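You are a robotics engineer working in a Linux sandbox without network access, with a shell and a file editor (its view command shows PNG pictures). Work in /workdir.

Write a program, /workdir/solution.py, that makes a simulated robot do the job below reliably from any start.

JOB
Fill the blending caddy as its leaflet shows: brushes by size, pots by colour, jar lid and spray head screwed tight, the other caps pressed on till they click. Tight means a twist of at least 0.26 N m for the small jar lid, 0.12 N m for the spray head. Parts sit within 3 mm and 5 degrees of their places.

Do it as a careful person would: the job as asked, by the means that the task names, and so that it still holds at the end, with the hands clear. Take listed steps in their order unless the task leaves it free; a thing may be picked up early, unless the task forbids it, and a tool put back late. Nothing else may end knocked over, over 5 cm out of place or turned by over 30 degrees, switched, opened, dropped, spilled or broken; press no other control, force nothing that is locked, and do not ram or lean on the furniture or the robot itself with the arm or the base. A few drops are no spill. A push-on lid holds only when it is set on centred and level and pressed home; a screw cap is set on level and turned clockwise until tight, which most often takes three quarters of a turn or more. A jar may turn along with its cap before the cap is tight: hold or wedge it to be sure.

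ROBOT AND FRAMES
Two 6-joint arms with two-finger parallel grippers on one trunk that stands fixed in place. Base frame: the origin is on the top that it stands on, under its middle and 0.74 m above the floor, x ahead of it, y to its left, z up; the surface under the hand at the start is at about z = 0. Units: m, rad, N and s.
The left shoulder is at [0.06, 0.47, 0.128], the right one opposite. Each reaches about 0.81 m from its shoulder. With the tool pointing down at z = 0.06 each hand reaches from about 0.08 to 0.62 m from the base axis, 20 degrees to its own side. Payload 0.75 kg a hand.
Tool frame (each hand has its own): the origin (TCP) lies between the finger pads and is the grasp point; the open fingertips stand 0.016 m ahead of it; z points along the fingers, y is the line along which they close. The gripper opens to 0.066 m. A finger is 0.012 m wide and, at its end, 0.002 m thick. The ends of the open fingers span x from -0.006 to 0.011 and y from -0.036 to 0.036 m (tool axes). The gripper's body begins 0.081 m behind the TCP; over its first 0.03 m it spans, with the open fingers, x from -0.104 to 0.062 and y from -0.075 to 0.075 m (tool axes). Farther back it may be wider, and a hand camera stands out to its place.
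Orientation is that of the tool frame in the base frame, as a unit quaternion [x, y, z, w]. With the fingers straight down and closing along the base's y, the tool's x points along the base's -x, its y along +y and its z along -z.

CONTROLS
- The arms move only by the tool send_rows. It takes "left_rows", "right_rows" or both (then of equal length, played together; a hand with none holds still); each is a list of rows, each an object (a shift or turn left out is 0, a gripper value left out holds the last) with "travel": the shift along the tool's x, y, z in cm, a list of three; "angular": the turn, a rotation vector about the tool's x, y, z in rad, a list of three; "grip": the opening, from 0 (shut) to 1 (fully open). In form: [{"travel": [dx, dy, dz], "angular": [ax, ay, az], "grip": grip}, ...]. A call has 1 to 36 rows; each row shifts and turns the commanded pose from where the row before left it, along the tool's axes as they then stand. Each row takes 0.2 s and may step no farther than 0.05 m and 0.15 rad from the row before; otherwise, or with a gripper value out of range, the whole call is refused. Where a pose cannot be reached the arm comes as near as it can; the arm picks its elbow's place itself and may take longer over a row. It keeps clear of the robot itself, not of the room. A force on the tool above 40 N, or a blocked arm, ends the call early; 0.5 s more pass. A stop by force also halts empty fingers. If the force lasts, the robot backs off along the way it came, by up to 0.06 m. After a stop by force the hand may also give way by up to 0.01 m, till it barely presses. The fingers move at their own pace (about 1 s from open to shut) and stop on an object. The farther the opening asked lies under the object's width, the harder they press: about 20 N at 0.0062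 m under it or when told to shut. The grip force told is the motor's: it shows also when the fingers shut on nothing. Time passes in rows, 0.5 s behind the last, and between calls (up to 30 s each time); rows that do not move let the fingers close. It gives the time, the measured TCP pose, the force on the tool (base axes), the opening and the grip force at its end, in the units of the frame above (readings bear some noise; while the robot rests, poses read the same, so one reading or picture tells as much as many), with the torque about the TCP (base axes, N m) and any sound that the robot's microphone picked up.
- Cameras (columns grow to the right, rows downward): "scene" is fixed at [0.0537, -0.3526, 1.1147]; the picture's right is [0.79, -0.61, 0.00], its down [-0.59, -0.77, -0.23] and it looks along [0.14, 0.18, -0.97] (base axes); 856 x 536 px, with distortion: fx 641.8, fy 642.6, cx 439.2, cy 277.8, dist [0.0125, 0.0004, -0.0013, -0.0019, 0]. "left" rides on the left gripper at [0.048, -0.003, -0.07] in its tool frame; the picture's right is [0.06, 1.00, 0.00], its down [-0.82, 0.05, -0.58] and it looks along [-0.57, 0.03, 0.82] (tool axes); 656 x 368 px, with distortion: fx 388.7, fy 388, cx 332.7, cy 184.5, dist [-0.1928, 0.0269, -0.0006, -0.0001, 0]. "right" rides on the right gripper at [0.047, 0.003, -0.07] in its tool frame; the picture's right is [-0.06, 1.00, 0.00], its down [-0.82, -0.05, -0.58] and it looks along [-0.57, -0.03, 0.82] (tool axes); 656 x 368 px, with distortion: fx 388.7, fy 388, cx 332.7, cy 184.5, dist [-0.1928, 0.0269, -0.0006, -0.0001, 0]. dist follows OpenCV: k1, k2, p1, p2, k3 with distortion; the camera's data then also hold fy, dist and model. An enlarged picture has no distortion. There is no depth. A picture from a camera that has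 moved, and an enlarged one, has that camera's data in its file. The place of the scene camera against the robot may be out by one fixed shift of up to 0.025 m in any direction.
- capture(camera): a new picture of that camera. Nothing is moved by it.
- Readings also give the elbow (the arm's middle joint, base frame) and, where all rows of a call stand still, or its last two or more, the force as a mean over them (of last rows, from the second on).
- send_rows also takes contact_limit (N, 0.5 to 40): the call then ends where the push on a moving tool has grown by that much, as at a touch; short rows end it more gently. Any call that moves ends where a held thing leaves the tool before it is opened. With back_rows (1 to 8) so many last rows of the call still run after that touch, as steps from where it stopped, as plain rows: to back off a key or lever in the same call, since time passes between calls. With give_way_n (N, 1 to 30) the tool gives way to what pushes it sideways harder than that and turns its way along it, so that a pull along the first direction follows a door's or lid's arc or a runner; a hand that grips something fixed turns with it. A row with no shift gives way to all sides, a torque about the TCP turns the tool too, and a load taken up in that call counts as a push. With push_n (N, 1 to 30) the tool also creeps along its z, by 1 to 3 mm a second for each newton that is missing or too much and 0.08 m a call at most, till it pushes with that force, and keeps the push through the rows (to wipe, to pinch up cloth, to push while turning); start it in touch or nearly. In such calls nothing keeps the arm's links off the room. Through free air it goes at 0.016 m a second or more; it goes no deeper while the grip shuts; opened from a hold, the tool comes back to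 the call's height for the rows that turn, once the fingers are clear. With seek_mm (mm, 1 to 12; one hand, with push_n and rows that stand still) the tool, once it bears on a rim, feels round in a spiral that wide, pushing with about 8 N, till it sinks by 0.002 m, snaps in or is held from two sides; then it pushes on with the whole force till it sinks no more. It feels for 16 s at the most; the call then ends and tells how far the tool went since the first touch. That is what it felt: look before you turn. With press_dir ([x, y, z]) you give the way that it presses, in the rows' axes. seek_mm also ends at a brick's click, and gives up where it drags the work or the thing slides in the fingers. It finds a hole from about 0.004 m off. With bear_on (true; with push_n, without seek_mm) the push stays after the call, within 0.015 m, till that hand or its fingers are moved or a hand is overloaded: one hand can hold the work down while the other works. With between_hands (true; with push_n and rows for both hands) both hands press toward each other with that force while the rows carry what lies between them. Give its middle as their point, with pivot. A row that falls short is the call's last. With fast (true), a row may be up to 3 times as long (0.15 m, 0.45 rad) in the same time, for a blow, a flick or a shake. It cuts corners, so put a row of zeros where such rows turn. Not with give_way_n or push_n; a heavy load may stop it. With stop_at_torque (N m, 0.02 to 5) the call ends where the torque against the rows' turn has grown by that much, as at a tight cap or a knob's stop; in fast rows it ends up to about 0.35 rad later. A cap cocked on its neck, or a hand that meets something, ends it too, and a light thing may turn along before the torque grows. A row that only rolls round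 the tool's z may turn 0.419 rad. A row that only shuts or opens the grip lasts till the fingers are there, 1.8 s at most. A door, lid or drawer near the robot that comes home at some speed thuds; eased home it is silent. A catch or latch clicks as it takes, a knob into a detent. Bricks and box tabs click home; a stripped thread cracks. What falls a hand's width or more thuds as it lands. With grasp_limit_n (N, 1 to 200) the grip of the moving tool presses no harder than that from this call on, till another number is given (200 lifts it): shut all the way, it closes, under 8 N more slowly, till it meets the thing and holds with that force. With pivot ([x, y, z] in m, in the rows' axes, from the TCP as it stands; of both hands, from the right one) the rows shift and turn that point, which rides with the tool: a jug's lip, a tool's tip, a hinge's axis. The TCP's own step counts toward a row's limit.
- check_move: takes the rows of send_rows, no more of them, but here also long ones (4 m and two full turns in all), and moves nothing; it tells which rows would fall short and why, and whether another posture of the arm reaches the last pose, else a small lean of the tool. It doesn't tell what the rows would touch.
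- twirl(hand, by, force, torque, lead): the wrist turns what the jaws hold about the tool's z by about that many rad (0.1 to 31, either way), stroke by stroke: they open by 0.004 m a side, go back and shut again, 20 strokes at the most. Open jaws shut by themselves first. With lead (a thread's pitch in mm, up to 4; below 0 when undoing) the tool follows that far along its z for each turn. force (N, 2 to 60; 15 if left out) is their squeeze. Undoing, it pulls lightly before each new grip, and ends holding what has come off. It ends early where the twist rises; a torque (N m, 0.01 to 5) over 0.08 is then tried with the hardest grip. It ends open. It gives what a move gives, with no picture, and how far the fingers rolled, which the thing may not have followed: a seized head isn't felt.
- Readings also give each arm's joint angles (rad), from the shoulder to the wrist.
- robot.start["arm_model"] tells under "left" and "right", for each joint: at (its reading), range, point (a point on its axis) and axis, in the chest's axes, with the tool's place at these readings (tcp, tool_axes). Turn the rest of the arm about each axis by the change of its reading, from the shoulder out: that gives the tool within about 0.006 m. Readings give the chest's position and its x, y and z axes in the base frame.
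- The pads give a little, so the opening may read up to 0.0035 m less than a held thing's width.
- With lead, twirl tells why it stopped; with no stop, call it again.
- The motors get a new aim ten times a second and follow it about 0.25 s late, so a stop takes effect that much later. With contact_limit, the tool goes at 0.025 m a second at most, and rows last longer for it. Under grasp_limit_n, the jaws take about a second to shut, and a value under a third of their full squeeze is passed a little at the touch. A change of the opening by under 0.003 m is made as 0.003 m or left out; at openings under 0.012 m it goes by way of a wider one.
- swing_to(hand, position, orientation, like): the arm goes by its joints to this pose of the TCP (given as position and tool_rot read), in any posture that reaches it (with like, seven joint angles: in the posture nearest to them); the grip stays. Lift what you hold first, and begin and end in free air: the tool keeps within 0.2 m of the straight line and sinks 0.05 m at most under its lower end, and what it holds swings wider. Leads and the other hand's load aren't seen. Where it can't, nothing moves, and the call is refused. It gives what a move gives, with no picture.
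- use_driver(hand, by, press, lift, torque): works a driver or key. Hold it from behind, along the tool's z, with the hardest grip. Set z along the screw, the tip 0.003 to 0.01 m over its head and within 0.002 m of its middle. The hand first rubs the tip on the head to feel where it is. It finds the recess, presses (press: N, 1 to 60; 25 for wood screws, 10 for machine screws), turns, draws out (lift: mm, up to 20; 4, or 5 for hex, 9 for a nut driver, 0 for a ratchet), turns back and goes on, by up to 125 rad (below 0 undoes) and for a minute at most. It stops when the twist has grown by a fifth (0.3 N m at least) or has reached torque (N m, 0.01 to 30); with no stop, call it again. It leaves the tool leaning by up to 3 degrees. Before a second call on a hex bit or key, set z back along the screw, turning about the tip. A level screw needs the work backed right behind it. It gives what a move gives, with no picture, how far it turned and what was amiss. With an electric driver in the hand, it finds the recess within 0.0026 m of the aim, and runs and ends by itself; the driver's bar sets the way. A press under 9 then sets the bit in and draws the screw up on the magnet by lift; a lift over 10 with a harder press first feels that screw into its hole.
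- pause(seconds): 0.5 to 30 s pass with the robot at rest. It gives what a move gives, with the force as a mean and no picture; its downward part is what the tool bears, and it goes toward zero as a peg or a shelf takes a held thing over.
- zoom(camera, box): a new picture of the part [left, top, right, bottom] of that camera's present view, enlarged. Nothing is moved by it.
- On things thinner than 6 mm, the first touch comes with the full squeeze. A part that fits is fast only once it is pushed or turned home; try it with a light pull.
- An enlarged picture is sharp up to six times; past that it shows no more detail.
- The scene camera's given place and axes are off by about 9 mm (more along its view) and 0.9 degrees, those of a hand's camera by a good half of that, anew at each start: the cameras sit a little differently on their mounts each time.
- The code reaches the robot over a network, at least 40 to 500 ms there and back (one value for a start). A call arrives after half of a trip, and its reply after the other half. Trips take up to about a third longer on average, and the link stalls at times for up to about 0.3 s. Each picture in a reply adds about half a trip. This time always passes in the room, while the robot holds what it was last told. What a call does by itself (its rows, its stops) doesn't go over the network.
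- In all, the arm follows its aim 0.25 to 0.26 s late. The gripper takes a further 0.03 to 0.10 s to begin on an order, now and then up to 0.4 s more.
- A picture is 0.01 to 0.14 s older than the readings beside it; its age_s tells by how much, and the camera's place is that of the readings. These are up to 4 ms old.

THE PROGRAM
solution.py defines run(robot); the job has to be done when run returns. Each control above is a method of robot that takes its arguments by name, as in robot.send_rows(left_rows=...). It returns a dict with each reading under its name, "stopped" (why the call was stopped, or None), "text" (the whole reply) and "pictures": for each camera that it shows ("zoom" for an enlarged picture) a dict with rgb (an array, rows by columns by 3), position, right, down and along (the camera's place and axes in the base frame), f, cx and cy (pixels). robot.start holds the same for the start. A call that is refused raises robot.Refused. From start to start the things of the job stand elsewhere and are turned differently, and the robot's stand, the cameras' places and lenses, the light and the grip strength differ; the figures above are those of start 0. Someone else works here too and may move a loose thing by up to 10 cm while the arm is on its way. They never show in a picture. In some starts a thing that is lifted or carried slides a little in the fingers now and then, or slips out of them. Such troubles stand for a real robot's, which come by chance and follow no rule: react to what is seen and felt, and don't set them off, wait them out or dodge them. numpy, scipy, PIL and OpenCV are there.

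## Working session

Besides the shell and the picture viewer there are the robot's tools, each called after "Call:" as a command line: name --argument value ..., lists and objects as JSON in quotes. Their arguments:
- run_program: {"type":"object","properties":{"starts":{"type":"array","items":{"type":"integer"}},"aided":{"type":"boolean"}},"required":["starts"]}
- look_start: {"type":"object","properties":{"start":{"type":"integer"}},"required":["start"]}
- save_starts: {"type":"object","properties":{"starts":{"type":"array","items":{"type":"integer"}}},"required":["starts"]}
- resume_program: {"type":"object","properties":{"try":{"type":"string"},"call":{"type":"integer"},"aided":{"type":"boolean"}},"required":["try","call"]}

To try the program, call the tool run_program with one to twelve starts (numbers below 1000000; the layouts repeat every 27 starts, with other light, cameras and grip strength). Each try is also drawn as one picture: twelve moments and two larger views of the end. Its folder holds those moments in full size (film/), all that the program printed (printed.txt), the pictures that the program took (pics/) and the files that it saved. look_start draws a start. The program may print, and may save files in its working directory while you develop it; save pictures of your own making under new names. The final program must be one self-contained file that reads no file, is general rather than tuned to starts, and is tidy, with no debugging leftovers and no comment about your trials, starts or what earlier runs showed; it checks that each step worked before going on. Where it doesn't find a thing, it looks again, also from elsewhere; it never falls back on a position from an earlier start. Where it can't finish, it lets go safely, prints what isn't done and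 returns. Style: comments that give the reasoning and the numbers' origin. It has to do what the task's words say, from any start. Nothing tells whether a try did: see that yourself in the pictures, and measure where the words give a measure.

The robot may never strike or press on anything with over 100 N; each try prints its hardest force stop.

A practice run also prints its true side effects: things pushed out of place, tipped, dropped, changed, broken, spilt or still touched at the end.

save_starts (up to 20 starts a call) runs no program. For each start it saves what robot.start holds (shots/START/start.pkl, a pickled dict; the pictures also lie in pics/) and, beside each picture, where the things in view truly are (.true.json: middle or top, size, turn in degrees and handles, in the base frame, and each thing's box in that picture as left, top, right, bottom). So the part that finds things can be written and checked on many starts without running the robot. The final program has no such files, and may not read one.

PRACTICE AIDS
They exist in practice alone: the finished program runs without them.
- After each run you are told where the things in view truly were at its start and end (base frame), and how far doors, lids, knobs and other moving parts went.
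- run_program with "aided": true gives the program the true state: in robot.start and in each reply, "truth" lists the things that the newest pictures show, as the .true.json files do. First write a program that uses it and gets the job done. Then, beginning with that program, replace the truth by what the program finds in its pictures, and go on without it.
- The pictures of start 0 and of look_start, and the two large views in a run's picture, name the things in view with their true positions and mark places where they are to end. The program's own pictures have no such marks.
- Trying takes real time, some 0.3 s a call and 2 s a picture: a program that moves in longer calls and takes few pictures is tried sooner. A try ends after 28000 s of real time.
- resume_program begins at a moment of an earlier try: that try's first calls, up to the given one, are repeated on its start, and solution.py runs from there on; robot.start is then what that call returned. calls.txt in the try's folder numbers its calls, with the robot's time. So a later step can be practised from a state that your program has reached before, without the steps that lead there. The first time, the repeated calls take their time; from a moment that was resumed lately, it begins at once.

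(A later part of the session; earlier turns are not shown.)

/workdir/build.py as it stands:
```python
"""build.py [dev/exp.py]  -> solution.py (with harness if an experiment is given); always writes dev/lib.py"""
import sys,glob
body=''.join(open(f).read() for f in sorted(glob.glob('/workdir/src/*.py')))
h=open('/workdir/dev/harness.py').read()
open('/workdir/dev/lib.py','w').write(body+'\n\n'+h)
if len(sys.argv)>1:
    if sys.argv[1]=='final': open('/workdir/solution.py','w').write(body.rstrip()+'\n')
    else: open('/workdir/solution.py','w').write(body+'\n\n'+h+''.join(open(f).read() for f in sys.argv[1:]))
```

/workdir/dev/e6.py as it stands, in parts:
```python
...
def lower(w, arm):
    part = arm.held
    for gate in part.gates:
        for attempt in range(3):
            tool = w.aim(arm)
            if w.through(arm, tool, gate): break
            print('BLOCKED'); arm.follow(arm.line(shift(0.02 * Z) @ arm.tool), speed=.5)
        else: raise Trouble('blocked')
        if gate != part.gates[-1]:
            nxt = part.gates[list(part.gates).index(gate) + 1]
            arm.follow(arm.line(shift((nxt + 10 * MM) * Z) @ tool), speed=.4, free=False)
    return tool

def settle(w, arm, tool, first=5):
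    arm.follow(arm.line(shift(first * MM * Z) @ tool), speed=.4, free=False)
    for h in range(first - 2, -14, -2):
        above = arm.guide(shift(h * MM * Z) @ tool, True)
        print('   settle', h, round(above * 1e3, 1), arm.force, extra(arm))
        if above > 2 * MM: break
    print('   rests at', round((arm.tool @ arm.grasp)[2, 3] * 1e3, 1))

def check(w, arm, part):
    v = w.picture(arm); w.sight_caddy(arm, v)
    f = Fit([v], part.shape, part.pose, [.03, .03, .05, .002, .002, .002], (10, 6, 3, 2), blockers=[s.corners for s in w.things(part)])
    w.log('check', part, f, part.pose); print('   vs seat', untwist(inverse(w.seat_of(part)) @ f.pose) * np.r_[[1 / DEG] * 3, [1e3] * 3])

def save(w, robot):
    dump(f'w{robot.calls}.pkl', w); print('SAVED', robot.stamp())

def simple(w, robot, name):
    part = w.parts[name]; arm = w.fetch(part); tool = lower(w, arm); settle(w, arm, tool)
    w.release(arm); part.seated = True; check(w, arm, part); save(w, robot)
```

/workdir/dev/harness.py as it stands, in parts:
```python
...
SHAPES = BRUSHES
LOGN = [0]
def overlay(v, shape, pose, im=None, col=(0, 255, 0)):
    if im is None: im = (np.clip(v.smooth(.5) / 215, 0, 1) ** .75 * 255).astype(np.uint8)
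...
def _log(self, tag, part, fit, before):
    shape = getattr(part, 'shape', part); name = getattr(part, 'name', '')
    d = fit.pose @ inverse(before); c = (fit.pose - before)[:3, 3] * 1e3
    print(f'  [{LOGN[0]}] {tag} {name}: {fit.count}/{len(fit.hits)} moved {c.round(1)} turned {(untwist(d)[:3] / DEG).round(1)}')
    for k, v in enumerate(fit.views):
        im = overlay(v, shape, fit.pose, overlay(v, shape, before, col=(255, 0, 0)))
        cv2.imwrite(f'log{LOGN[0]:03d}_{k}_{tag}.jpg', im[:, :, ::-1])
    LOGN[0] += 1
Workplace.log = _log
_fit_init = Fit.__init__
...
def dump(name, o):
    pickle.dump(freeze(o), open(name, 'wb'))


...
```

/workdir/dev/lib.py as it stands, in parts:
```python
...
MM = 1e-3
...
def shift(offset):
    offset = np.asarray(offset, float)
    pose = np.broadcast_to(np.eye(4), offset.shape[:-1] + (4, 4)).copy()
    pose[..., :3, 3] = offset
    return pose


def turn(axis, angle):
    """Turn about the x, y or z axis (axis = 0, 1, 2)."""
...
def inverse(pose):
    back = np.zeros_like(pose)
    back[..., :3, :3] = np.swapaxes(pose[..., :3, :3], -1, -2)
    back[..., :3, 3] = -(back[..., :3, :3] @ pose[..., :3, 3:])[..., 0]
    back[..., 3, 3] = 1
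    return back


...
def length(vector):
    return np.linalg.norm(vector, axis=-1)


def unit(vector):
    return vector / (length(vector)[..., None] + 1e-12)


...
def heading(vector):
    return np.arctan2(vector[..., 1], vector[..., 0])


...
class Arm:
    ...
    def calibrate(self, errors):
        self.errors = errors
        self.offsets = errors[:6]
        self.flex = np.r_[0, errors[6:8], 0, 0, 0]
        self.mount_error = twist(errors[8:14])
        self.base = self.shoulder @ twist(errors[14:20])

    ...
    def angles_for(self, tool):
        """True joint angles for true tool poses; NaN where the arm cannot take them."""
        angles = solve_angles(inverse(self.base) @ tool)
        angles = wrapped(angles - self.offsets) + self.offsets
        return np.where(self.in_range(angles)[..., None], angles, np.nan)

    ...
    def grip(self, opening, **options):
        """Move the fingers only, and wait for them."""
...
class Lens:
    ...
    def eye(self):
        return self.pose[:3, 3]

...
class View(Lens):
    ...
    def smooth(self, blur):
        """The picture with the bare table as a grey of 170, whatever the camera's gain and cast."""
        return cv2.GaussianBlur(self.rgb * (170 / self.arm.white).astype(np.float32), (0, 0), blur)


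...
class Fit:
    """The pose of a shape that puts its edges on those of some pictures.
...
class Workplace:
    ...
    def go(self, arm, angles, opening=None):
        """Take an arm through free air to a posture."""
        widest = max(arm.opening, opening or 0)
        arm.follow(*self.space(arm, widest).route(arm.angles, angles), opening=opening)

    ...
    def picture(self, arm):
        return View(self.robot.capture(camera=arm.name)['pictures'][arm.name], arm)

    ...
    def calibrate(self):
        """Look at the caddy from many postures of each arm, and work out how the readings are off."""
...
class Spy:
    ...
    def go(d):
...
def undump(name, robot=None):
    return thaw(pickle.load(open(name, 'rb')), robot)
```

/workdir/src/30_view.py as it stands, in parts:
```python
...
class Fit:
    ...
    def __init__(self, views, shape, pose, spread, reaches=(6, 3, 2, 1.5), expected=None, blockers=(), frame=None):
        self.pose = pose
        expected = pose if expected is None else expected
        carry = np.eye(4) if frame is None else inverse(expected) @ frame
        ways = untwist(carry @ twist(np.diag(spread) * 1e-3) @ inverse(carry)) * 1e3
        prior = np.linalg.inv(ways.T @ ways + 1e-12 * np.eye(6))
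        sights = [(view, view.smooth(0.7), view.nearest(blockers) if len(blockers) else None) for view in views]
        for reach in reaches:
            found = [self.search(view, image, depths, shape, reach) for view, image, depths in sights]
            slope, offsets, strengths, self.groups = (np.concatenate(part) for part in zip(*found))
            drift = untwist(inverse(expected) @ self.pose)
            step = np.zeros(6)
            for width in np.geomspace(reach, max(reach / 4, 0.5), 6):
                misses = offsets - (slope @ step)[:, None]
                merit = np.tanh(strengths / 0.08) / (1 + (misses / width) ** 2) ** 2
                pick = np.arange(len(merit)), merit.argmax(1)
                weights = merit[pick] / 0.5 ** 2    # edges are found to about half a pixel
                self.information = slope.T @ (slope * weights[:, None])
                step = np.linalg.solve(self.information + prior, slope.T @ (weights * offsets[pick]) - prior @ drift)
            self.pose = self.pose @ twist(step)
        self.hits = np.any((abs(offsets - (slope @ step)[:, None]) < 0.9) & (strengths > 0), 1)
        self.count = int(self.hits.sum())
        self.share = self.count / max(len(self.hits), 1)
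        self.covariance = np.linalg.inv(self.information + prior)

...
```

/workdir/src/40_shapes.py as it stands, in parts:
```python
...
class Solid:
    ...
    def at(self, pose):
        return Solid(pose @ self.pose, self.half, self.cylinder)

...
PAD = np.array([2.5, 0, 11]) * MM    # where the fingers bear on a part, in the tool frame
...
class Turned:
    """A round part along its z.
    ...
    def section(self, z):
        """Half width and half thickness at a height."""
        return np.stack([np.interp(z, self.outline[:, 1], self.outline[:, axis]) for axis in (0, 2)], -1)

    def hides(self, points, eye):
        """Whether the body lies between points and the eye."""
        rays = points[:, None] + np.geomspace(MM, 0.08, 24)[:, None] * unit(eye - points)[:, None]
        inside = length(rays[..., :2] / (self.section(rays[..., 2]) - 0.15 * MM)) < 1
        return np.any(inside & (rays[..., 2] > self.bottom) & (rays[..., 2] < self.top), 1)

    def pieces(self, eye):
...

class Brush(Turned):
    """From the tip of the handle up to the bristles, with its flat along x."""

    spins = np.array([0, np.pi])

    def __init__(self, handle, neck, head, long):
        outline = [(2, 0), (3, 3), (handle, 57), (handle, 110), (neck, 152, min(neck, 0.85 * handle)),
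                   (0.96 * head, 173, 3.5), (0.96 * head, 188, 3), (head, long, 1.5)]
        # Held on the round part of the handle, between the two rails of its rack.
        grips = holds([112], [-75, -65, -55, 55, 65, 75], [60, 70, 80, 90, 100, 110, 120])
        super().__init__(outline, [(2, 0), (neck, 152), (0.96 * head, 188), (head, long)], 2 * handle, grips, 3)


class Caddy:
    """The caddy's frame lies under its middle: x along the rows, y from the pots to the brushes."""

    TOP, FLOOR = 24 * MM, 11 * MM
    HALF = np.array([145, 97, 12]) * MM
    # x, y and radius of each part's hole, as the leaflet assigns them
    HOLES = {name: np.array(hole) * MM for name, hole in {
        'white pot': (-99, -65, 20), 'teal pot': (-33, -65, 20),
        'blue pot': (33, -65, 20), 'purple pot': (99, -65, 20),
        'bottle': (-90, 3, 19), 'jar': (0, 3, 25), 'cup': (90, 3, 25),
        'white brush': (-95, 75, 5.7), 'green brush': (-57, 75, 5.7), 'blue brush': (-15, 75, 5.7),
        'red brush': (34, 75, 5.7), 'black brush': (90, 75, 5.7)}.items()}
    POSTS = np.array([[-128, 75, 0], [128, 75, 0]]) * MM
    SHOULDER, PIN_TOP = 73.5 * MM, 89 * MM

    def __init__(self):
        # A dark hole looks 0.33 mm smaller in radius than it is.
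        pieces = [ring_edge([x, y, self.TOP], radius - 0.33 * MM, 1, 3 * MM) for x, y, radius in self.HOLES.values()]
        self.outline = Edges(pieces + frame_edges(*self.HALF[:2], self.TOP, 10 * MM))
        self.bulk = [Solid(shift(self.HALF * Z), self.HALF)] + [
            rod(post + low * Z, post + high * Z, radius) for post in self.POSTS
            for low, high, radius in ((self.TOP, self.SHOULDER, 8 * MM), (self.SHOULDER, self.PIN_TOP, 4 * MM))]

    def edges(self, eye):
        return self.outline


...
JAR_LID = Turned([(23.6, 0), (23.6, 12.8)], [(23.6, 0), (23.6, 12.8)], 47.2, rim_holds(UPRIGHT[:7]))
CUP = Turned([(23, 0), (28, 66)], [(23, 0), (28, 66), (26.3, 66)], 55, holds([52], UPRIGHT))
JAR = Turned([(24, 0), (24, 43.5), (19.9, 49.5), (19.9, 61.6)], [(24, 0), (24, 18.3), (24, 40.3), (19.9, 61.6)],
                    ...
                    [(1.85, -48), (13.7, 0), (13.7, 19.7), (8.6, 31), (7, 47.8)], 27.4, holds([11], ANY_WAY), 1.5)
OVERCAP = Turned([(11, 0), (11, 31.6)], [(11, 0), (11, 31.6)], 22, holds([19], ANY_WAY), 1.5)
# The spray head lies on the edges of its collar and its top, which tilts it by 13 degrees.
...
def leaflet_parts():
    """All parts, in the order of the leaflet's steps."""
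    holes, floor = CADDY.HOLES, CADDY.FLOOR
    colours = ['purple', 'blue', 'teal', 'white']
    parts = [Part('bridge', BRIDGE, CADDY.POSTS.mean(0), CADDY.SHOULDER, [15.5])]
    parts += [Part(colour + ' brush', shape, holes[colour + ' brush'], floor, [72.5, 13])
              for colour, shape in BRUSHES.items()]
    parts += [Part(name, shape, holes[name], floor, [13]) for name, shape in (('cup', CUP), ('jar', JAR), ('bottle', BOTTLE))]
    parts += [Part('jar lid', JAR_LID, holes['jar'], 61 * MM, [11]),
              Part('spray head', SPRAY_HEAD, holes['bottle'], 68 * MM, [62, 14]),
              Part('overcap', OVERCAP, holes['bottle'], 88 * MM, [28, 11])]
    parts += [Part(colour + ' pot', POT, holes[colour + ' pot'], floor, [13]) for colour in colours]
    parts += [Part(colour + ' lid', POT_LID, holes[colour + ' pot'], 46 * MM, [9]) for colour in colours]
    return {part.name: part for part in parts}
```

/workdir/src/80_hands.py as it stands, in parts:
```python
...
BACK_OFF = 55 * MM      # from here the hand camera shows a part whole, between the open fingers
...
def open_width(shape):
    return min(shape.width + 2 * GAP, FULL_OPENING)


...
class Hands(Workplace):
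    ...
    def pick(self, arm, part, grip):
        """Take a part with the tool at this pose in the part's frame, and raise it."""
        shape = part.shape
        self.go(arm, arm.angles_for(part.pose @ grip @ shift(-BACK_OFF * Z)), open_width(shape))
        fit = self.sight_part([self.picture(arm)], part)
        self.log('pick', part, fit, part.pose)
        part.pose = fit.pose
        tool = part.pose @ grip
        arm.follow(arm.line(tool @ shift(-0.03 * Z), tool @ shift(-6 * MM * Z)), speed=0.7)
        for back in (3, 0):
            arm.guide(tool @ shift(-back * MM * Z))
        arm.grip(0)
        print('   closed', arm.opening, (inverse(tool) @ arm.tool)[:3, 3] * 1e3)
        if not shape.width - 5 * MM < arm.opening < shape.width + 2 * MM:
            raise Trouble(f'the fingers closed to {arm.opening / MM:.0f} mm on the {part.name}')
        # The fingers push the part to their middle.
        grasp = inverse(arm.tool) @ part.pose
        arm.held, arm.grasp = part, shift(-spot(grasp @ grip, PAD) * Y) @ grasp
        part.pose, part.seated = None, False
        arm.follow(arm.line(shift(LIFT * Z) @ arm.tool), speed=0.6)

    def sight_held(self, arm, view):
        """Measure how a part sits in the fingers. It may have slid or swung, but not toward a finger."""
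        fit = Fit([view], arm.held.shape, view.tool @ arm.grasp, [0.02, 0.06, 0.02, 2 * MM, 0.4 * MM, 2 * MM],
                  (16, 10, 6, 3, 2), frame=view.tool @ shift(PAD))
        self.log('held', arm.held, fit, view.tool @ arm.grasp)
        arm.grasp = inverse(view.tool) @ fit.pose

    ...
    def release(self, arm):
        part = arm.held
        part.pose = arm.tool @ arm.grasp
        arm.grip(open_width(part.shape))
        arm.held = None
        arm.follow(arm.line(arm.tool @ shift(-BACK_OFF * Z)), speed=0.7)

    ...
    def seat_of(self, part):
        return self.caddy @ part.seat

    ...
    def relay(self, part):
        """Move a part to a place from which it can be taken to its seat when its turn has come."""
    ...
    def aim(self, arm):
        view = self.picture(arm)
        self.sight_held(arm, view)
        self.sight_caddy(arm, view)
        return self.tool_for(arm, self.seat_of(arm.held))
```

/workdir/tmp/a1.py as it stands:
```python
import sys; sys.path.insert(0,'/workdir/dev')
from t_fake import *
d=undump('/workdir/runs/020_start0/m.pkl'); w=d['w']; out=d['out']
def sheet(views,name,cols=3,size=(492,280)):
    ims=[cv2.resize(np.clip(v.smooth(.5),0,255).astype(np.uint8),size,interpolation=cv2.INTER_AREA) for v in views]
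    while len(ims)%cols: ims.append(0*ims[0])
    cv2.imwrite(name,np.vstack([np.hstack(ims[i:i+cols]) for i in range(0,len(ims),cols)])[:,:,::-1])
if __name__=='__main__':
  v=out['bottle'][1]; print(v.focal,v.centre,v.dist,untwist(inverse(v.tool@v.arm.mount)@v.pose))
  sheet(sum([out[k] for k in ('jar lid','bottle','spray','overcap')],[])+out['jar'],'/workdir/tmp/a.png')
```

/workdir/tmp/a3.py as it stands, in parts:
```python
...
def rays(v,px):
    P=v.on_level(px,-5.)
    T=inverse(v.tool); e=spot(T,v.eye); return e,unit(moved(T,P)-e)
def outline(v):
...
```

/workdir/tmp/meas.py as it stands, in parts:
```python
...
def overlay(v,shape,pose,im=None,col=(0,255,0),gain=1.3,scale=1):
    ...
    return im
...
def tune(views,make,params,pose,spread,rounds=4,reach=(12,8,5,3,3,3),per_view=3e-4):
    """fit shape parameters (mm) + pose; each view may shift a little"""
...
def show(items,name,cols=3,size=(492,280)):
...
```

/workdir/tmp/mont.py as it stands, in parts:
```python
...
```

View /workdir/tmp/a.png

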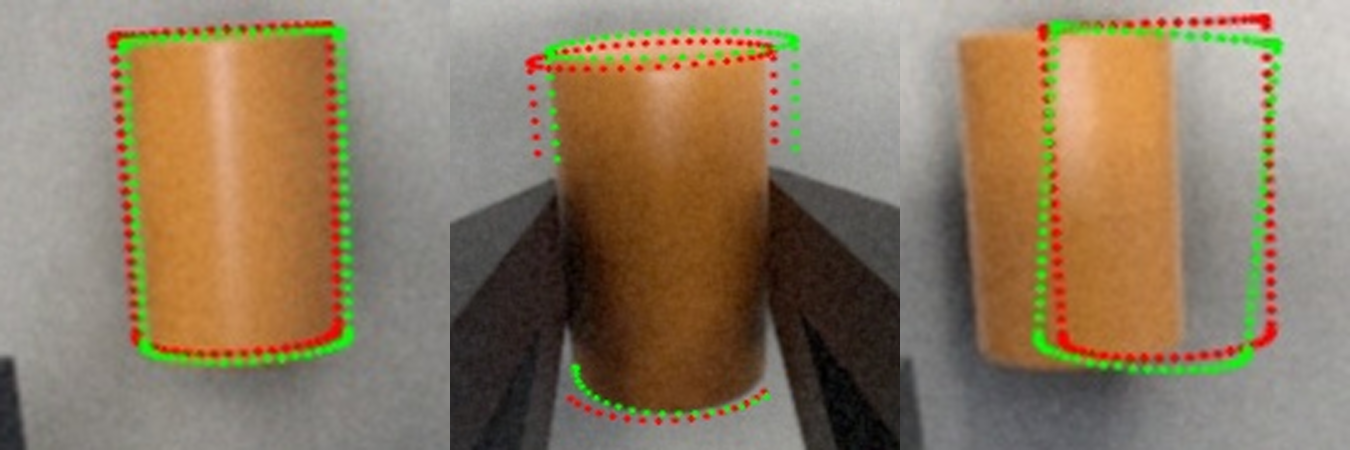

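```bash
cd /workdir && python3 - <<'EOF'
s=open('src/40_shapes.py').read()
s=s.replace("TOP, FLOOR = 24 * MM, 11 * MM","TOP, FLOOR = 25.6 * MM, 12 * MM").replace("HALF = np.array([145, 97, 12]) * MM","HALF = np.array([145, 97, 12.8]) * MM")
s=s.replace("SHOULDER, PIN_TOP = 73.5 * MM, 89 * MM","SHOULDER, PIN_TOP = 74 * MM, 89.5 * MM")
s=s.replace("floor, [72.5, 13])","floor, [72, 13.6])").replace("floor, [13])","floor, [13.6])").replace("46 * MM, [9])","47.3 * MM, [8.7])")
s=s.replace("OVERCAP = Turned([(11, 0), (11, 31.6)], [(11, 0), (11, 31.6)], 22,","OVERCAP = Turned([(10.8, 0), (10.7, 32)], [(10.8, 0), (10.7, 32)], 21.5,")
s=s.replace("holes['jar'], 61 * MM, [11]),","holes['jar'], 63 * MM, [11]),").replace("holes['bottle'], 68 * MM, [62, 14])","holes['bottle'], 70 * MM, [62, 14])").replace("88 * MM, [28, 11]","90 * MM, [28, 11]")
s=s.replace('''class Caddy:
''','''class Squeezed:
    """A thin-walled part as it looks between the fingers: narrower along its y by a factor."""

    def __init__(self, shape, factor):
        self.shape, self.scale = shape, np.array([1, factor, 1])

    def edges(self, eye):
        edges = self.shape.edges(eye / self.scale)
        edges.points, edges.along = edges.points * self.scale, unit(edges.along * self.scale)
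        return edges


class Caddy:
''')
open('src/40_shapes.py','w').write(s)
s=open('src/80_hands.py').read()
s=s.replace('''        shape = part.shape
        self.go(arm, arm.angles_for(part.pose @ grip @ shift(-BACK_OFF * Z)), open_width(shape))
''','''        shape = part.shape
        if len(shape.spins) > 2:
            # A round part has no front, so its y may as well be the line that the fingers close along.
            spin = turn(2, heading(grip[:3, 1]) - np.pi / 2)
            part.pose, grip = part.pose @ spin, inverse(spin) @ grip
        self.go(arm, arm.angles_for(part.pose @ grip @ shift(-BACK_OFF * Z)), open_width(shape))
''')
s=s.replace('''        fit = Fit([view], arm.held.shape, view.tool @ arm.grasp, [0.02, 0.06, 0.02, 2 * MM, 0.4 * MM, 2 * MM],
                  (16, 10, 6, 3, 2), frame=view.tool @ shift(PAD))
''','''        shape = arm.held.shape
        if shape in (OVERCAP, CUP):
            shape = Squeezed(shape, min((arm.opening + 0.5 * MM) / shape.width, 1))
        fit = Fit([view], shape, view.tool @ arm.grasp, [0.02, 0.06, 0.02, 2 * MM, 0.4 * MM, 2 * MM],
                  (16, 10, 6, 3, 2), frame=view.tool @ shift(PAD))
''')
s=s.replace("self.log('held', arm.held, fit,","self.log('held', shape, fit,")
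open('src/80_hands.py','w').write(s)
s=open('dev/e6.py').read()
s=s.replace('''    for gate in part.gates:
        for attempt in range(3):
            tool = w.aim(arm)
''','''    for gate in part.gates:
        for attempt in range(3):
            if attempt or gate == part.gates[0]: tool = w.aim(arm)
''')
s+='''
def resume(robot, file, dz=0):
    w = undump(file, robot); new = leaflet_parts()
    for n, p in w.parts.items():
        p.seat, p.gates = new[n].seat, new[n].gates
        if p.seated and dz: p.pose = w.seat_of(p)
    for a in w.arms: a.errors[19] += dz; a.calibrate(a.errors)
    return w
'''
open('dev/e6.py','w').write(s)
EOF
cat > dev/e7.py <<'EOF'
def run(robot):
    robot = Spy(robot, 198); w = resume(robot, '/workdir/runs/024_start0/w198.pkl', .0016); P = w.parts
    try:
        for n in ('red brush', 'blue brush', 'green brush', 'white brush', 'cup', 'jar', 'bottle'): simple(w, robot, n)
        w.relay(P['jar lid'])
    except Exception: traceback.print_exc()
    save(w, robot)
EOF
python3 build.py dev/e6.py dev/e7.py; tail -3 runs/024_start0/calls.txt; wc -l runs/024_start0/calls.txt runs/018_start0/calls.txt; sed -n 98,104p runs/018_start0/calls.txt;  sed -n 125,134p runs/024_start0/calls.txt
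```

```text
196 402.9 s send_rows
197 404.9 s send_rows
198 405.4 s capture
 198 runs/024_start0/calls.txt
 102 runs/018_start0/calls.txt
 300 total
98 237.6 s send_rows
99 239.1 s send_rows
100 240.3 s send_rows
101 241.5 s send_rows
102 242.8 s send_rows
125 291.9 s send_rows
126 293.4 s send_rows
127 295.2 s send_rows
128 298.9 s send_rows
129 299.3 s capture
130 301.2 s send_rows
131 302.6 s send_rows
132 303.7 s send_rows
133 304.9 s send_rows
134 306.3 s send_rows
```

Call:
resume_program --try "024_start0" --call 198

```text
start 0: the program ran to its end; ended at 703 s after 173 calls; force stops 0; side effects: kit cup is still touched; picture: runs/025_start0/film.png
truly, at the start (base frame, m): blending caddy middle [0.295, -0.17, 0.045], turned -90.0 degrees; white paint pot middle [0.265, 0.032, 0.022], turned -83.0 degrees; teal paint pot middle [0.208, 0.104, 0.022], turned -146.0 degrees; blue paint pot middle [0.17, 0.043, 0.022], turned -89.0 degrees; purple paint pot middle [0.282, 0.102, 0.022], turned -91.0 degrees; small mist bottle middle [0.459, 0.052, 0.037], turned -173.0 degrees; small retarder jar middle [0.407, 0.203, 0.031], turned -96.0 degrees; rinse cup middle [0.477, -0.259, 0.033], turned -83.0 degrees; brush bridge middle [0.345, -0.355, 0.005], turned 0.0 degrees; white blending brush middle [0.343, -0.514, 0.018], turned 88.0 degrees; green blending brush middle [0.348, -0.411, 0.019], turned 88.0 degrees; blue blending brush middle [0.341, -0.621, 0.02], turned 88.0 degrees; red blending brush middle [0.351, -0.465, 0.021], turned 88.0 degrees; black blending brush middle [0.349, -0.569, 0.021], turned 88.0 degrees; white pot lid middle [0.309, 0.18, 0.006], turned -82.0 degrees; teal pot lid middle [0.357, 0.02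, 0.006], turned -90.0 degrees
truly, at the end (base frame, m): blending caddy middle [0.295, -0.17, 0.045], turned -90.0 degrees; white paint pot middle [0.265, 0.032, 0.022], turned -83.0 degrees; teal paint pot middle [0.208, 0.104, 0.022], turned -146.0 degrees; blue paint pot middle [0.17, 0.043, 0.022], turned -89.0 degrees; purple paint pot middle [0.282, 0.102, 0.022], turned -91.0 degrees; small mist bottle middle [0.459, 0.052, 0.037], turned -173.0 degrees; small retarder jar middle [0.407, 0.203, 0.031], turned -96.0 degrees; rinse cup middle [0.292, -0.258, 0.078], turned -24.0 degrees; brush bridge middle [0.37, -0.169, 0.079], turned -90.0 degrees; white blending brush middle [0.371, -0.074, 0.116], turned 90.0 degrees; green blending brush middle [0.369, -0.112, 0.117], turned 90.0 degrees; blue blending brush middle [0.369, -0.157, 0.119], turned 90.0 degrees; red blending brush middle [0.371, -0.206, 0.122], turned 91.0 degrees; black blending brush middle [0.366, -0.259, 0.124], turned 90.0 degrees; white pot lid middle [0.309, 0.18, 0.006], turned -82.0 degrees; teal pot lid middle [0.357, 0.02, 0.006], turned -90.0 degrees

  [18] caddy : 64/67 moved [-0.3 -0.   0.1] turned [ 0.  -0.  -0.1]
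  [19] check white brush: 42/54 moved [-1.5  0.1 -1. ] turned [-0.7 -0.4 -0. ]
   vs seat [   1.2841    1.9529 -179.6785   -0.2952    2.1377   -2.5615]
SAVED [c335 p12 sim 642 real 164 wait 157]
fetch cup right lean -10.0
  [20] pick cup: 85/130 moved [ 0.   0.5 -0.1] turned [ 0. -0. -0.]
   closed 0.0528 [-0.077   0.6402  0.156 ]
  [21] held : 87/128 moved [ 6.6 -1.   2.8] turned [-0.3 -5.  -0.1]
  [22] caddy : 52/53 moved [ 0.2 -0.6  0.3] turned [-0.   0.  -0.1]
   gate 7: above 0.1 [0.285  0.6435] [-0.2  1.7  2.9]
   gate 5: above 1.7 [0.2319 0.3795] [ 0.2 -0.4  2.2]
   gate 3: above -0.5 [-0.3588 -0.2508] [1.9 0.  3. ]
   gate 1: above 0.5 [ 1.5971 -0.6359] [3.2 1.2 6.7]
   gate -1.5: above 2.1 [ 3.2997 -0.0538] [2.9 3.4 7.5]
   gate -4: above 4.5 [3.19   0.2737] [ 0.1 -3.2 11.8]
BLOCKED
  [23] held : 72/129 moved [ 0.5 -0.3  1.5] turned [-0.2 -0.3  0.1]
  [24] caddy : 53/54 moved [0.  0.2 0. ] turned [-0.  -0.   0.1]
   gate 7: above 0.3 [-0.3622  0.3982] [-0.2  0.8  4.1]
   gate 5: above -0.1 [-0.459   0.2819] [0.7 1.8 4.5]
   gate 3: above -0.1 [ 0.4252 -0.895 ] [1.5 0.7 3.9]
   gate 1: above 1.1 [ 0.686  -0.4794] [2.4 0.9 8.5]
   gate -1.5: above 3.3 [ 1.3001 -0.2081] [-1.3 -2.   9.2]
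   gate -4: above 5.5 [2.4666 0.1767] [ 1.8 -0.9 12.3]
BLOCKED
  [25] held : 57/127 moved [ 0.5 -0.2  1.4] turned [-0.7  0.1  0.2]
  [26] caddy : 47/49 moved [-0.  -0.2  0.2] turned [-0. -0.  0.]
   gate 7: above 0.3 [-0.0572 -0.3345] [2.3 2.9 0.9]
   gate 5: above 0.7 [0.4179 0.3204] [ 1.  -0.1  3.9]
   gate 3: above 0.5 [0.1058 0.0966] [2.  0.6 5.1]
   gate 1: above 2.2 [0.7128 0.5632] [ 0.6 -0.6  7.8]
   gate -1.5: above 4.2 [2.3489 1.0864] [ 1.1  0.7 11.9]
   gate -4: above 5.8 [4.1142 0.9545] [ 2.8 -0.6 13.8]
BLOCKED
Traceback (most recent call last):
  File "solution.py", line 1659, in run
    for n in ('red brush', 'blue brush', 'green brush', 'white brush', 'cup', 'jar', 'bottle'): simple(w, robot, n)
                                                                                                ~~~~~~^^^^^^^^^^^^^
  File "solution.py", line 1646, in simple
    part = w.parts[name]; arm = w.fetch(part); tool = lower(w, arm); settle(w, arm, tool)
                                                      ~~~~~^^^^^^^^
  File "solution.py", line 1623, in lower
    else: raise Trouble('blocked')
          ^^^^^^^^^^^^^^^^^^^^^^^^
<run_path>.Trouble: blocked
SAVED [c371 p16 sim 702 real 205 wait 196]
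```

```bash
cd /workdir && grep -v "gate\|settle" runs/025_start0/printed.txt | head -42 && python3 tmp/mont.py tmp/a.png 3 520 $(ls runs/025_start0/log0{01,06,11,15,16,19,20,21,25}*.jpg)
```

```text
fetch red brush right lean -75.0
  [0] pick red brush: 65/95 moved [1.3 0.5 1.4] turned [ 0.   0.8 -0.2]
   closed 0.0156 [ 1.3521  0.356  -0.2111]
  [1] held : 88/100 moved [ 1.2 -0.2 -6.1] turned [ 0.1 -0.9 -0.2]
  [2] caddy : 3/8 moved [ 0.3 -1.3  0. ] turned [ 0.  0. -0.]
   rests at 5.6
  [3] caddy : 26/26 moved [-0.9  1.5 -0.2] turned [-0. -0. -0.]
  [4] check red brush: 35/38 moved [ 0.7 -0.8  0.8] turned [1.  1.3 0.3]
   vs seat [  -1.7301   -1.9225 -179.5888    0.1607    1.2393   -5.2469]
SAVED [c235 p3 sim 468 real 43 wait 41]
fetch blue brush right lean -75.0
  [5] pick blue brush: 89/94 moved [5.6 0.4 2. ] turned [-0.1  0.3  0.1]
   closed 0.0128 [-0.0226  0.1556  0.715 ]
  [6] held : 77/85 moved [ 0.3 -0.4 -2. ] turned [ 0.5  0.7 -0. ]
  [7] caddy : 3/4 moved [ 0.5  0.8 -0. ] turned [-0.  0.  0.]
   rests at 13.4
  [8] caddy : 30/32 moved [-0.4 -1.2  0.4] turned [-0.  -0.   0.1]
  [9] check blue brush: 40/44 moved [2.4 0.3 0.3] turned [ 2.4  0.3 -0.3]
   vs seat [  3.8692  -0.0054 179.5827  -0.148    3.3259   2.0754]
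SAVED [c266 p6 sim 521 real 80 wait 77]
fetch green brush right lean -75.0
  [10] pick green brush: 76/101 moved [-4.1 -0.6 -5. ] turned [-0.  -0.8 -0. ]
   closed 0.011 [ 0.6207  1.0222 -0.4569]
  [11] held : 77/84 moved [-2.9  0.2  2.2] turned [ 0.2  0.8 -0. ]
  [12] caddy : 3/7 moved [0.3 1.  0. ] turned [-0.  0.  0.]
   rests at 7.6
  [13] caddy : 24/24 moved [-0.2 -0.8 -0.1] turned [0.  0.  0.1]
  [14] check green brush: 36/41 moved [1.1 0.4 0.8] turned [0.5 1.  0. ]
   vs seat [  0.8649   1.0479 179.935   -0.3335   2.1055  -3.5732]
SAVED [c301 p9 sim 581 real 127 wait 122]
fetch white brush right lean -55.0
  [15] pick white brush: 77/97 moved [2.  2.5 2.4] turned [ 0.  1. -1.]
   closed 0.009 [ 0.0115 -0.0342  0.1219]
  [16] held : 61/83 moved [ 2.6 -1.9 -1.1] turned [-0.4 -0.7  0. ]
  [17] caddy : 15/15 moved [-0.  -0.   0.1] turned [-0.  0.  0.]
   rests at 10.3
  [18] caddy : 64/67 moved [-0.3 -0.   0.1] turned [ 0.  -0.  -0.1]
  [19] check white brush: 42/54 moved [-1.5  0.1 -1. ] turned [-0.7 -0.4 -0. ]
   vs seat [   1.2841    1.9529 -179.6785   -0.2952    2.1377   -2.5615]
SAVED [c335 p12 sim 642 real 164 wait 157]
fetch cup right lean -10.0
  [20] pick cup: 85/130 moved [ 0.   0.5 -0.1] turned [ 0. -0. -0.]
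```

View /workdir/tmp/a.png

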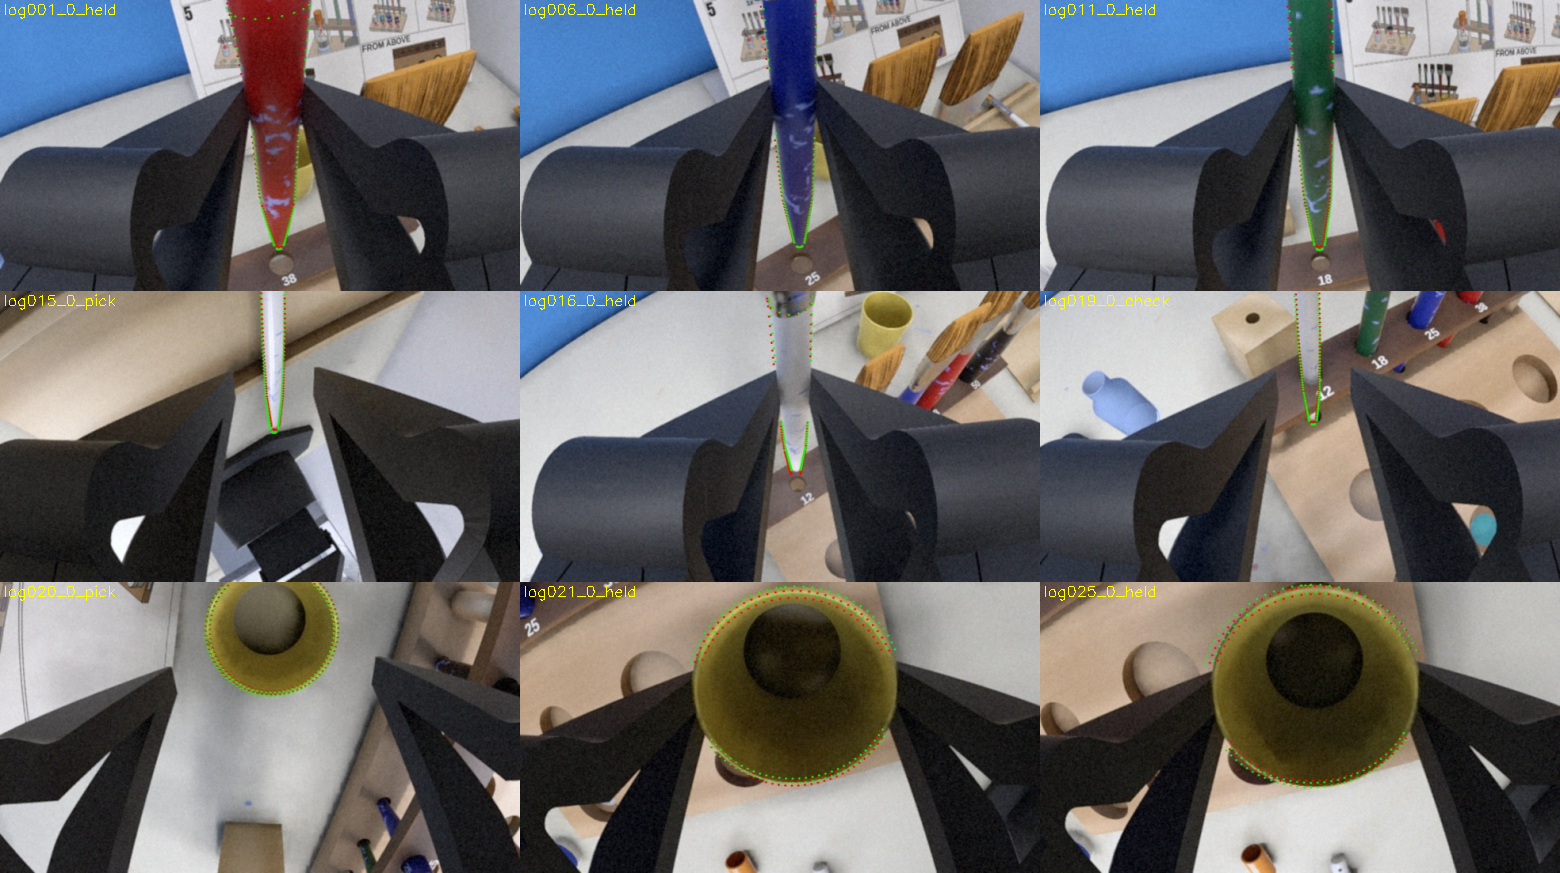

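```bash
cd /workdir && cat > tmp/m6.py <<'EOF'
from meas import *
ims=[]
class Cup(Turned):
    def hides(s,points,eye):
        h=Turned.hides(s,points,eye)
        t=(s.top-points[:,2])/(eye[2]-points[:,2]); at=points+t[:,None]*(eye-points)
        inner=length(points[:,:2])<s.section(points[:,2])[:,0]-.0008
        return np.where(inner&(points[:,2]<s.top-.002),length(at[:,:2])>.026,h)
mk=lambda p:Cup([(p[0],0),(p[1],p[2])],[(p[0],0),(p[1],p[2]),(p[3],p[2]),(p[4],p[5])],55,np.eye(4)[None],1.5)
vs=out['cup']; th=d['things']; P=shift(th['cup'][0]*[1,1,0]); sp=np.array([0,0,0,.005,.005,.003])
P=Fit(vs,CUP,P,sp,(25,15,10,6)).pose
p,P,sh=tune(vs,mk,[23,28,66,26.3,21.5,3],P,sp,reach=(25,15,12,8,5,3,3)); print(p,P[:3,3],sh*1e3)
ims+=[overlay(v,mk(p),shift(s)@P) for v,s in zip(vs,sh)]
for n in ('jar','bottle'): ims+=[np.clip(v.smooth(.5)*1.2,0,255).astype(np.uint8) for v in out[n][:3]]
show(ims,'/workdir/tmp/a.png',3)
EOF
cd tmp && python3 m6.py
```

```text
[23.5525 26.5265 66.3782 26.4893 21.869   6.6542] [ 0.4761 -0.2563 -0.0013] [[-0.534  -0.2981  0.3906]
 [ 0.6335 -0.9055 -0.7674]
 [-0.0994  1.2035  0.3766]]
```

View /workdir/tmp/a.png

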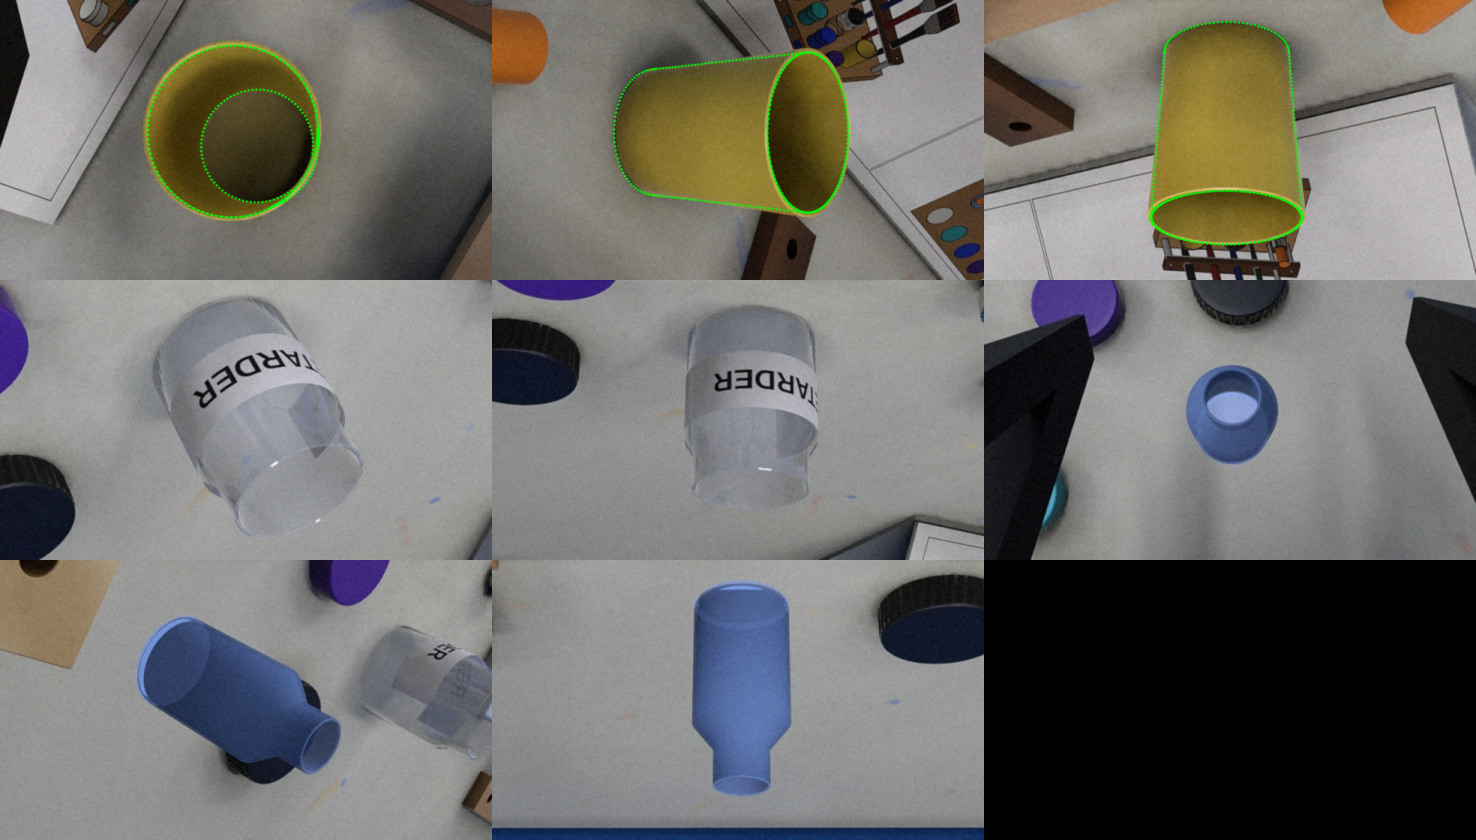

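```bash
cd /workdir && python3 - <<'EOF'
s=open('src/40_shapes.py').read()
s=s.replace('''        return np.any(inside & (rays[..., 2] > self.bottom) & (rays[..., 2] < self.top), 1)
''','''        return np.any(inside & (rays[..., 2] > self.bottom) & (rays[..., 2] < self.top), 1)
''')
s=s.replace('''class Brush(Turned):
''','''class Cup(Turned):
    """Open at the top, so that its floor shows through its mouth."""

    def hides(self, points, eye):
        mouth = points + (eye - points) * (self.top - points[:, 2:]) / (eye[2] - points[:, 2:])
        within = (length(points[:, :2]) < self.outline[0, 0] - MM / 2)
        return np.where(within, length(mouth[:, :2]) > self.radius - 2 * MM, super().hides(points, eye))


class Brush(Turned):
''')
s=s.replace("CUP = Turned([(23, 0), (28, 66)], [(23, 0), (28, 66), (26.3, 66)], 55,","CUP = Cup([(23.5, 0), (28, 66)], [(23.5, 0), (22.1, 4.5), (28, 66), (26.4, 66)], 54.5,")
open('src/40_shapes.py','w').write(s)
s=open('src/30_view.py').read()
s=s.replace('''                weights = merit[pick] / 0.5 ** 2    # edges are found to about half a pixel
''','''                # Edges are found to about half a pixel. Their errors are much alike along an edge,
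                # so that any number of points counts for no more than 20 a picture.
                weights = merit[pick] / 0.5 ** 2 / (1 + merit[pick].sum() / (20 * len(views)))
''')
open('src/30_view.py','w').write(s)
s=open('dev/harness.py').read()
s=s.replace("    LOGN[0] += 1\n","    FITS.append(dict(n=LOGN[0], tag=tag, name=name, views=fit.views, pose=fit.pose, before=before))\n    LOGN[0] += 1\n").replace("LOGN = [0]\n","LOGN = [0]; FITS = []\n")
open('dev/harness.py','w').write(s)
s=open('src/80_hands.py').read()
s=s.replace("self.log('held', shape, fit,","self.log('held ' + arm.held.name, shape, fit,")
open('src/80_hands.py','w').write(s)
EOF
cat > dev/e7.py <<'EOF'
def run(robot):
    robot = Spy(robot, 371); w = resume(robot, '/workdir/runs/025_start0/w371.pkl'); P = w.parts
    try:
        arm = w.right; part = arm.held
        w.sight_held(arm, w.picture(arm))
        tool = lower(w, arm); settle(w, arm, tool)
        w.release(arm); part.seated = True; check(w, arm, part); save(w, robot)
        for n in ('jar', 'bottle'): simple(w, robot, n)
        w.relay(P['jar lid'])
    except Exception: traceback.print_exc()
    save(w, robot); dump('fits.pkl', FITS)
EOF
python3 build.py dev/e6.py dev/e7.py
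```

```text
(no output)
```

Call:
resume_program --try "025_start0" --call 371

```text
start 0: the program ran to its end; ended at 736 s after 28 calls; force stops 0; side effects: kit cup is still touched; picture: runs/026_start0/film.png
truly, at the start (base frame, m): blending caddy middle [0.295, -0.17, 0.045], turned -90.0 degrees; white paint pot middle [0.265, 0.032, 0.022], turned -83.0 degrees; teal paint pot middle [0.208, 0.104, 0.022], turned -146.0 degrees; blue paint pot middle [0.17, 0.043, 0.022], turned -89.0 degrees; purple paint pot middle [0.282, 0.102, 0.022], turned -91.0 degrees; small mist bottle middle [0.459, 0.052, 0.037], turned -173.0 degrees; small retarder jar middle [0.407, 0.203, 0.031], turned -96.0 degrees; rinse cup middle [0.477, -0.259, 0.033], turned -83.0 degrees; brush bridge middle [0.345, -0.355, 0.005], turned 0.0 degrees; white blending brush middle [0.343, -0.514, 0.018], turned 88.0 degrees; green blending brush middle [0.348, -0.411, 0.019], turned 88.0 degrees; blue blending brush middle [0.341, -0.621, 0.02], turned 88.0 degrees; red blending brush middle [0.351, -0.465, 0.021], turned 88.0 degrees; black blending brush middle [0.349, -0.569, 0.021], turned 88.0 degrees; white pot lid middle [0.309, 0.18, 0.006], turned -82.0 degrees; teal pot lid middle [0.357, 0.02, 0.006], turned -90.0 degrees
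truly, at the end (base frame, m): blending caddy middle [0.295, -0.17, 0.045], turned -90.0 degrees; white paint pot middle [0.265, 0.032, 0.022], turned -83.0 degrees; teal paint pot middle [0.208, 0.104, 0.022], turned -146.0 degrees; blue paint pot middle [0.17, 0.043, 0.022], turned -89.0 degrees; purple paint pot middle [0.282, 0.102, 0.022], turned -91.0 degrees; small mist bottle middle [0.459, 0.052, 0.037], turned -173.0 degrees; small retarder jar middle [0.407, 0.203, 0.031], turned -96.0 degrees; rinse cup middle [0.289, -0.257, 0.079], turned -26.0 degrees; brush bridge middle [0.37, -0.169, 0.079], turned -90.0 degrees; white blending brush middle [0.371, -0.074, 0.116], turned 90.0 degrees; green blending brush middle [0.369, -0.112, 0.117], turned 90.0 degrees; blue blending brush middle [0.369, -0.157, 0.119], turned 90.0 degrees; red blending brush middle [0.37, -0.206, 0.122], turned 91.0 degrees; black blending brush middle [0.366, -0.259, 0.124], turned 90.0 degrees; white pot lid middle [0.309, 0.18, 0.006], turned -82.0 degrees; teal pot lid middle [0.357, 0.02, 0.006], turned -90.0 degrees
  [0] held cup : 89/183 moved [-0.1  0.1  1. ] turned [ 0.2  0.2 -0. ]
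  [1] held cup : 105/183 moved [-0.1 -0.2 -0. ] turned [-0.3  0.1  0.1]
  [2] caddy : 49/50 moved [ 0.   0.1 -0.1] turned [-0. -0. -0.]
   gate 7: above -0.7 [-0.6954 -0.7843] [0.2 0.3 3.4]
   gate 5: above -0.6 [-0.6162 -0.7259] [-0.7 -1.8  3.3]
   gate 3: above 1.2 [0.528  0.7903] [0.9 1.9 3.6]
   gate 1: above 2.2 [2.2031 0.9817] [-0.7 -0.6  6.8]
   gate -1.5: above 4.6 [2.2473 1.0249] [-1.2 -1.8 10.8]
   gate -4: above 6.2 [4.4144 1.1198] [ 2.   0.  11.9]
BLOCKED
  [3] held cup : 99/180 moved [-1.1 -0.4  0.9] turned [-0.5  1.1 -0. ]
  [4] caddy : 46/48 moved [ 0.  -0.2  0.1] turned [-0.  -0.  -0.1]
   gate 7: above -0.5 [-0.7329  0.0521] [-0.2  0.8  3.3]
   gate 5: above 0.2 [-0.4075 -0.0971] [ 4.7  5.6 -0.7]
   gate 3: above 1.3 [0.0113 0.2962] [-0.1  1.   5.1]
   gate 1: above 2.4 [1.0694 0.9958] [1.  0.4 9.3]
   gate -1.5: above 4.2 [2.5027 1.5398] [ 0.2  0.5 11.8]
   gate -4: above 6.0 [3.7859 1.3679] [ 0.4 -0.5 14.8]
BLOCKED
  [5] held cup : 97/180 moved [1.  0.2 1.7] turned [ 0.3 -1.  -0. ]
  [6] caddy : 46/46 moved [ 0.1  0.1 -0.1] turned [-0. -0. -0.]
   gate 7: above 0.4 [-0.7325 -1.0463] [1.9 0.6 3.3]
   gate 5: above -0.3 [0.7449 0.6662] [1.7 2.9 6.1]
   gate 3: above 1.6 [1.1351 0.7795] [-0.5 -0.1  6.4]
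   gate 1: above 3.2 [1.8326 0.7305] [ 0.1  1.2 11.3]
   gate -1.5: above 5.2 [3.6052 0.928 ] [ 2.7  0.1 13.2]
   gate -4: above 6.8 [4.5691 0.9752] [ 1.6 -2.1 15.9]
BLOCKED
Traceback (most recent call last):
  File "solution.py", line 1673, in run
    tool = lower(w, arm); settle(w, arm, tool)
  File "solution.py", line 1635, in lower
    else: raise Trouble('blocked')
          ^^^^^^^^^^^^^^^^^^^^^^^^
<run_path>.Trouble: blocked
SAVED [c399 p4 sim 736 real 28 wait 28]
```

```bash
cd /workdir && python3 tmp/mont.py tmp/a.png 2 700 runs/026_start0/log000* runs/026_start0/log005* runs/025_start0/log020* runs/025_start0/log021*
```

```text
(no output)
```

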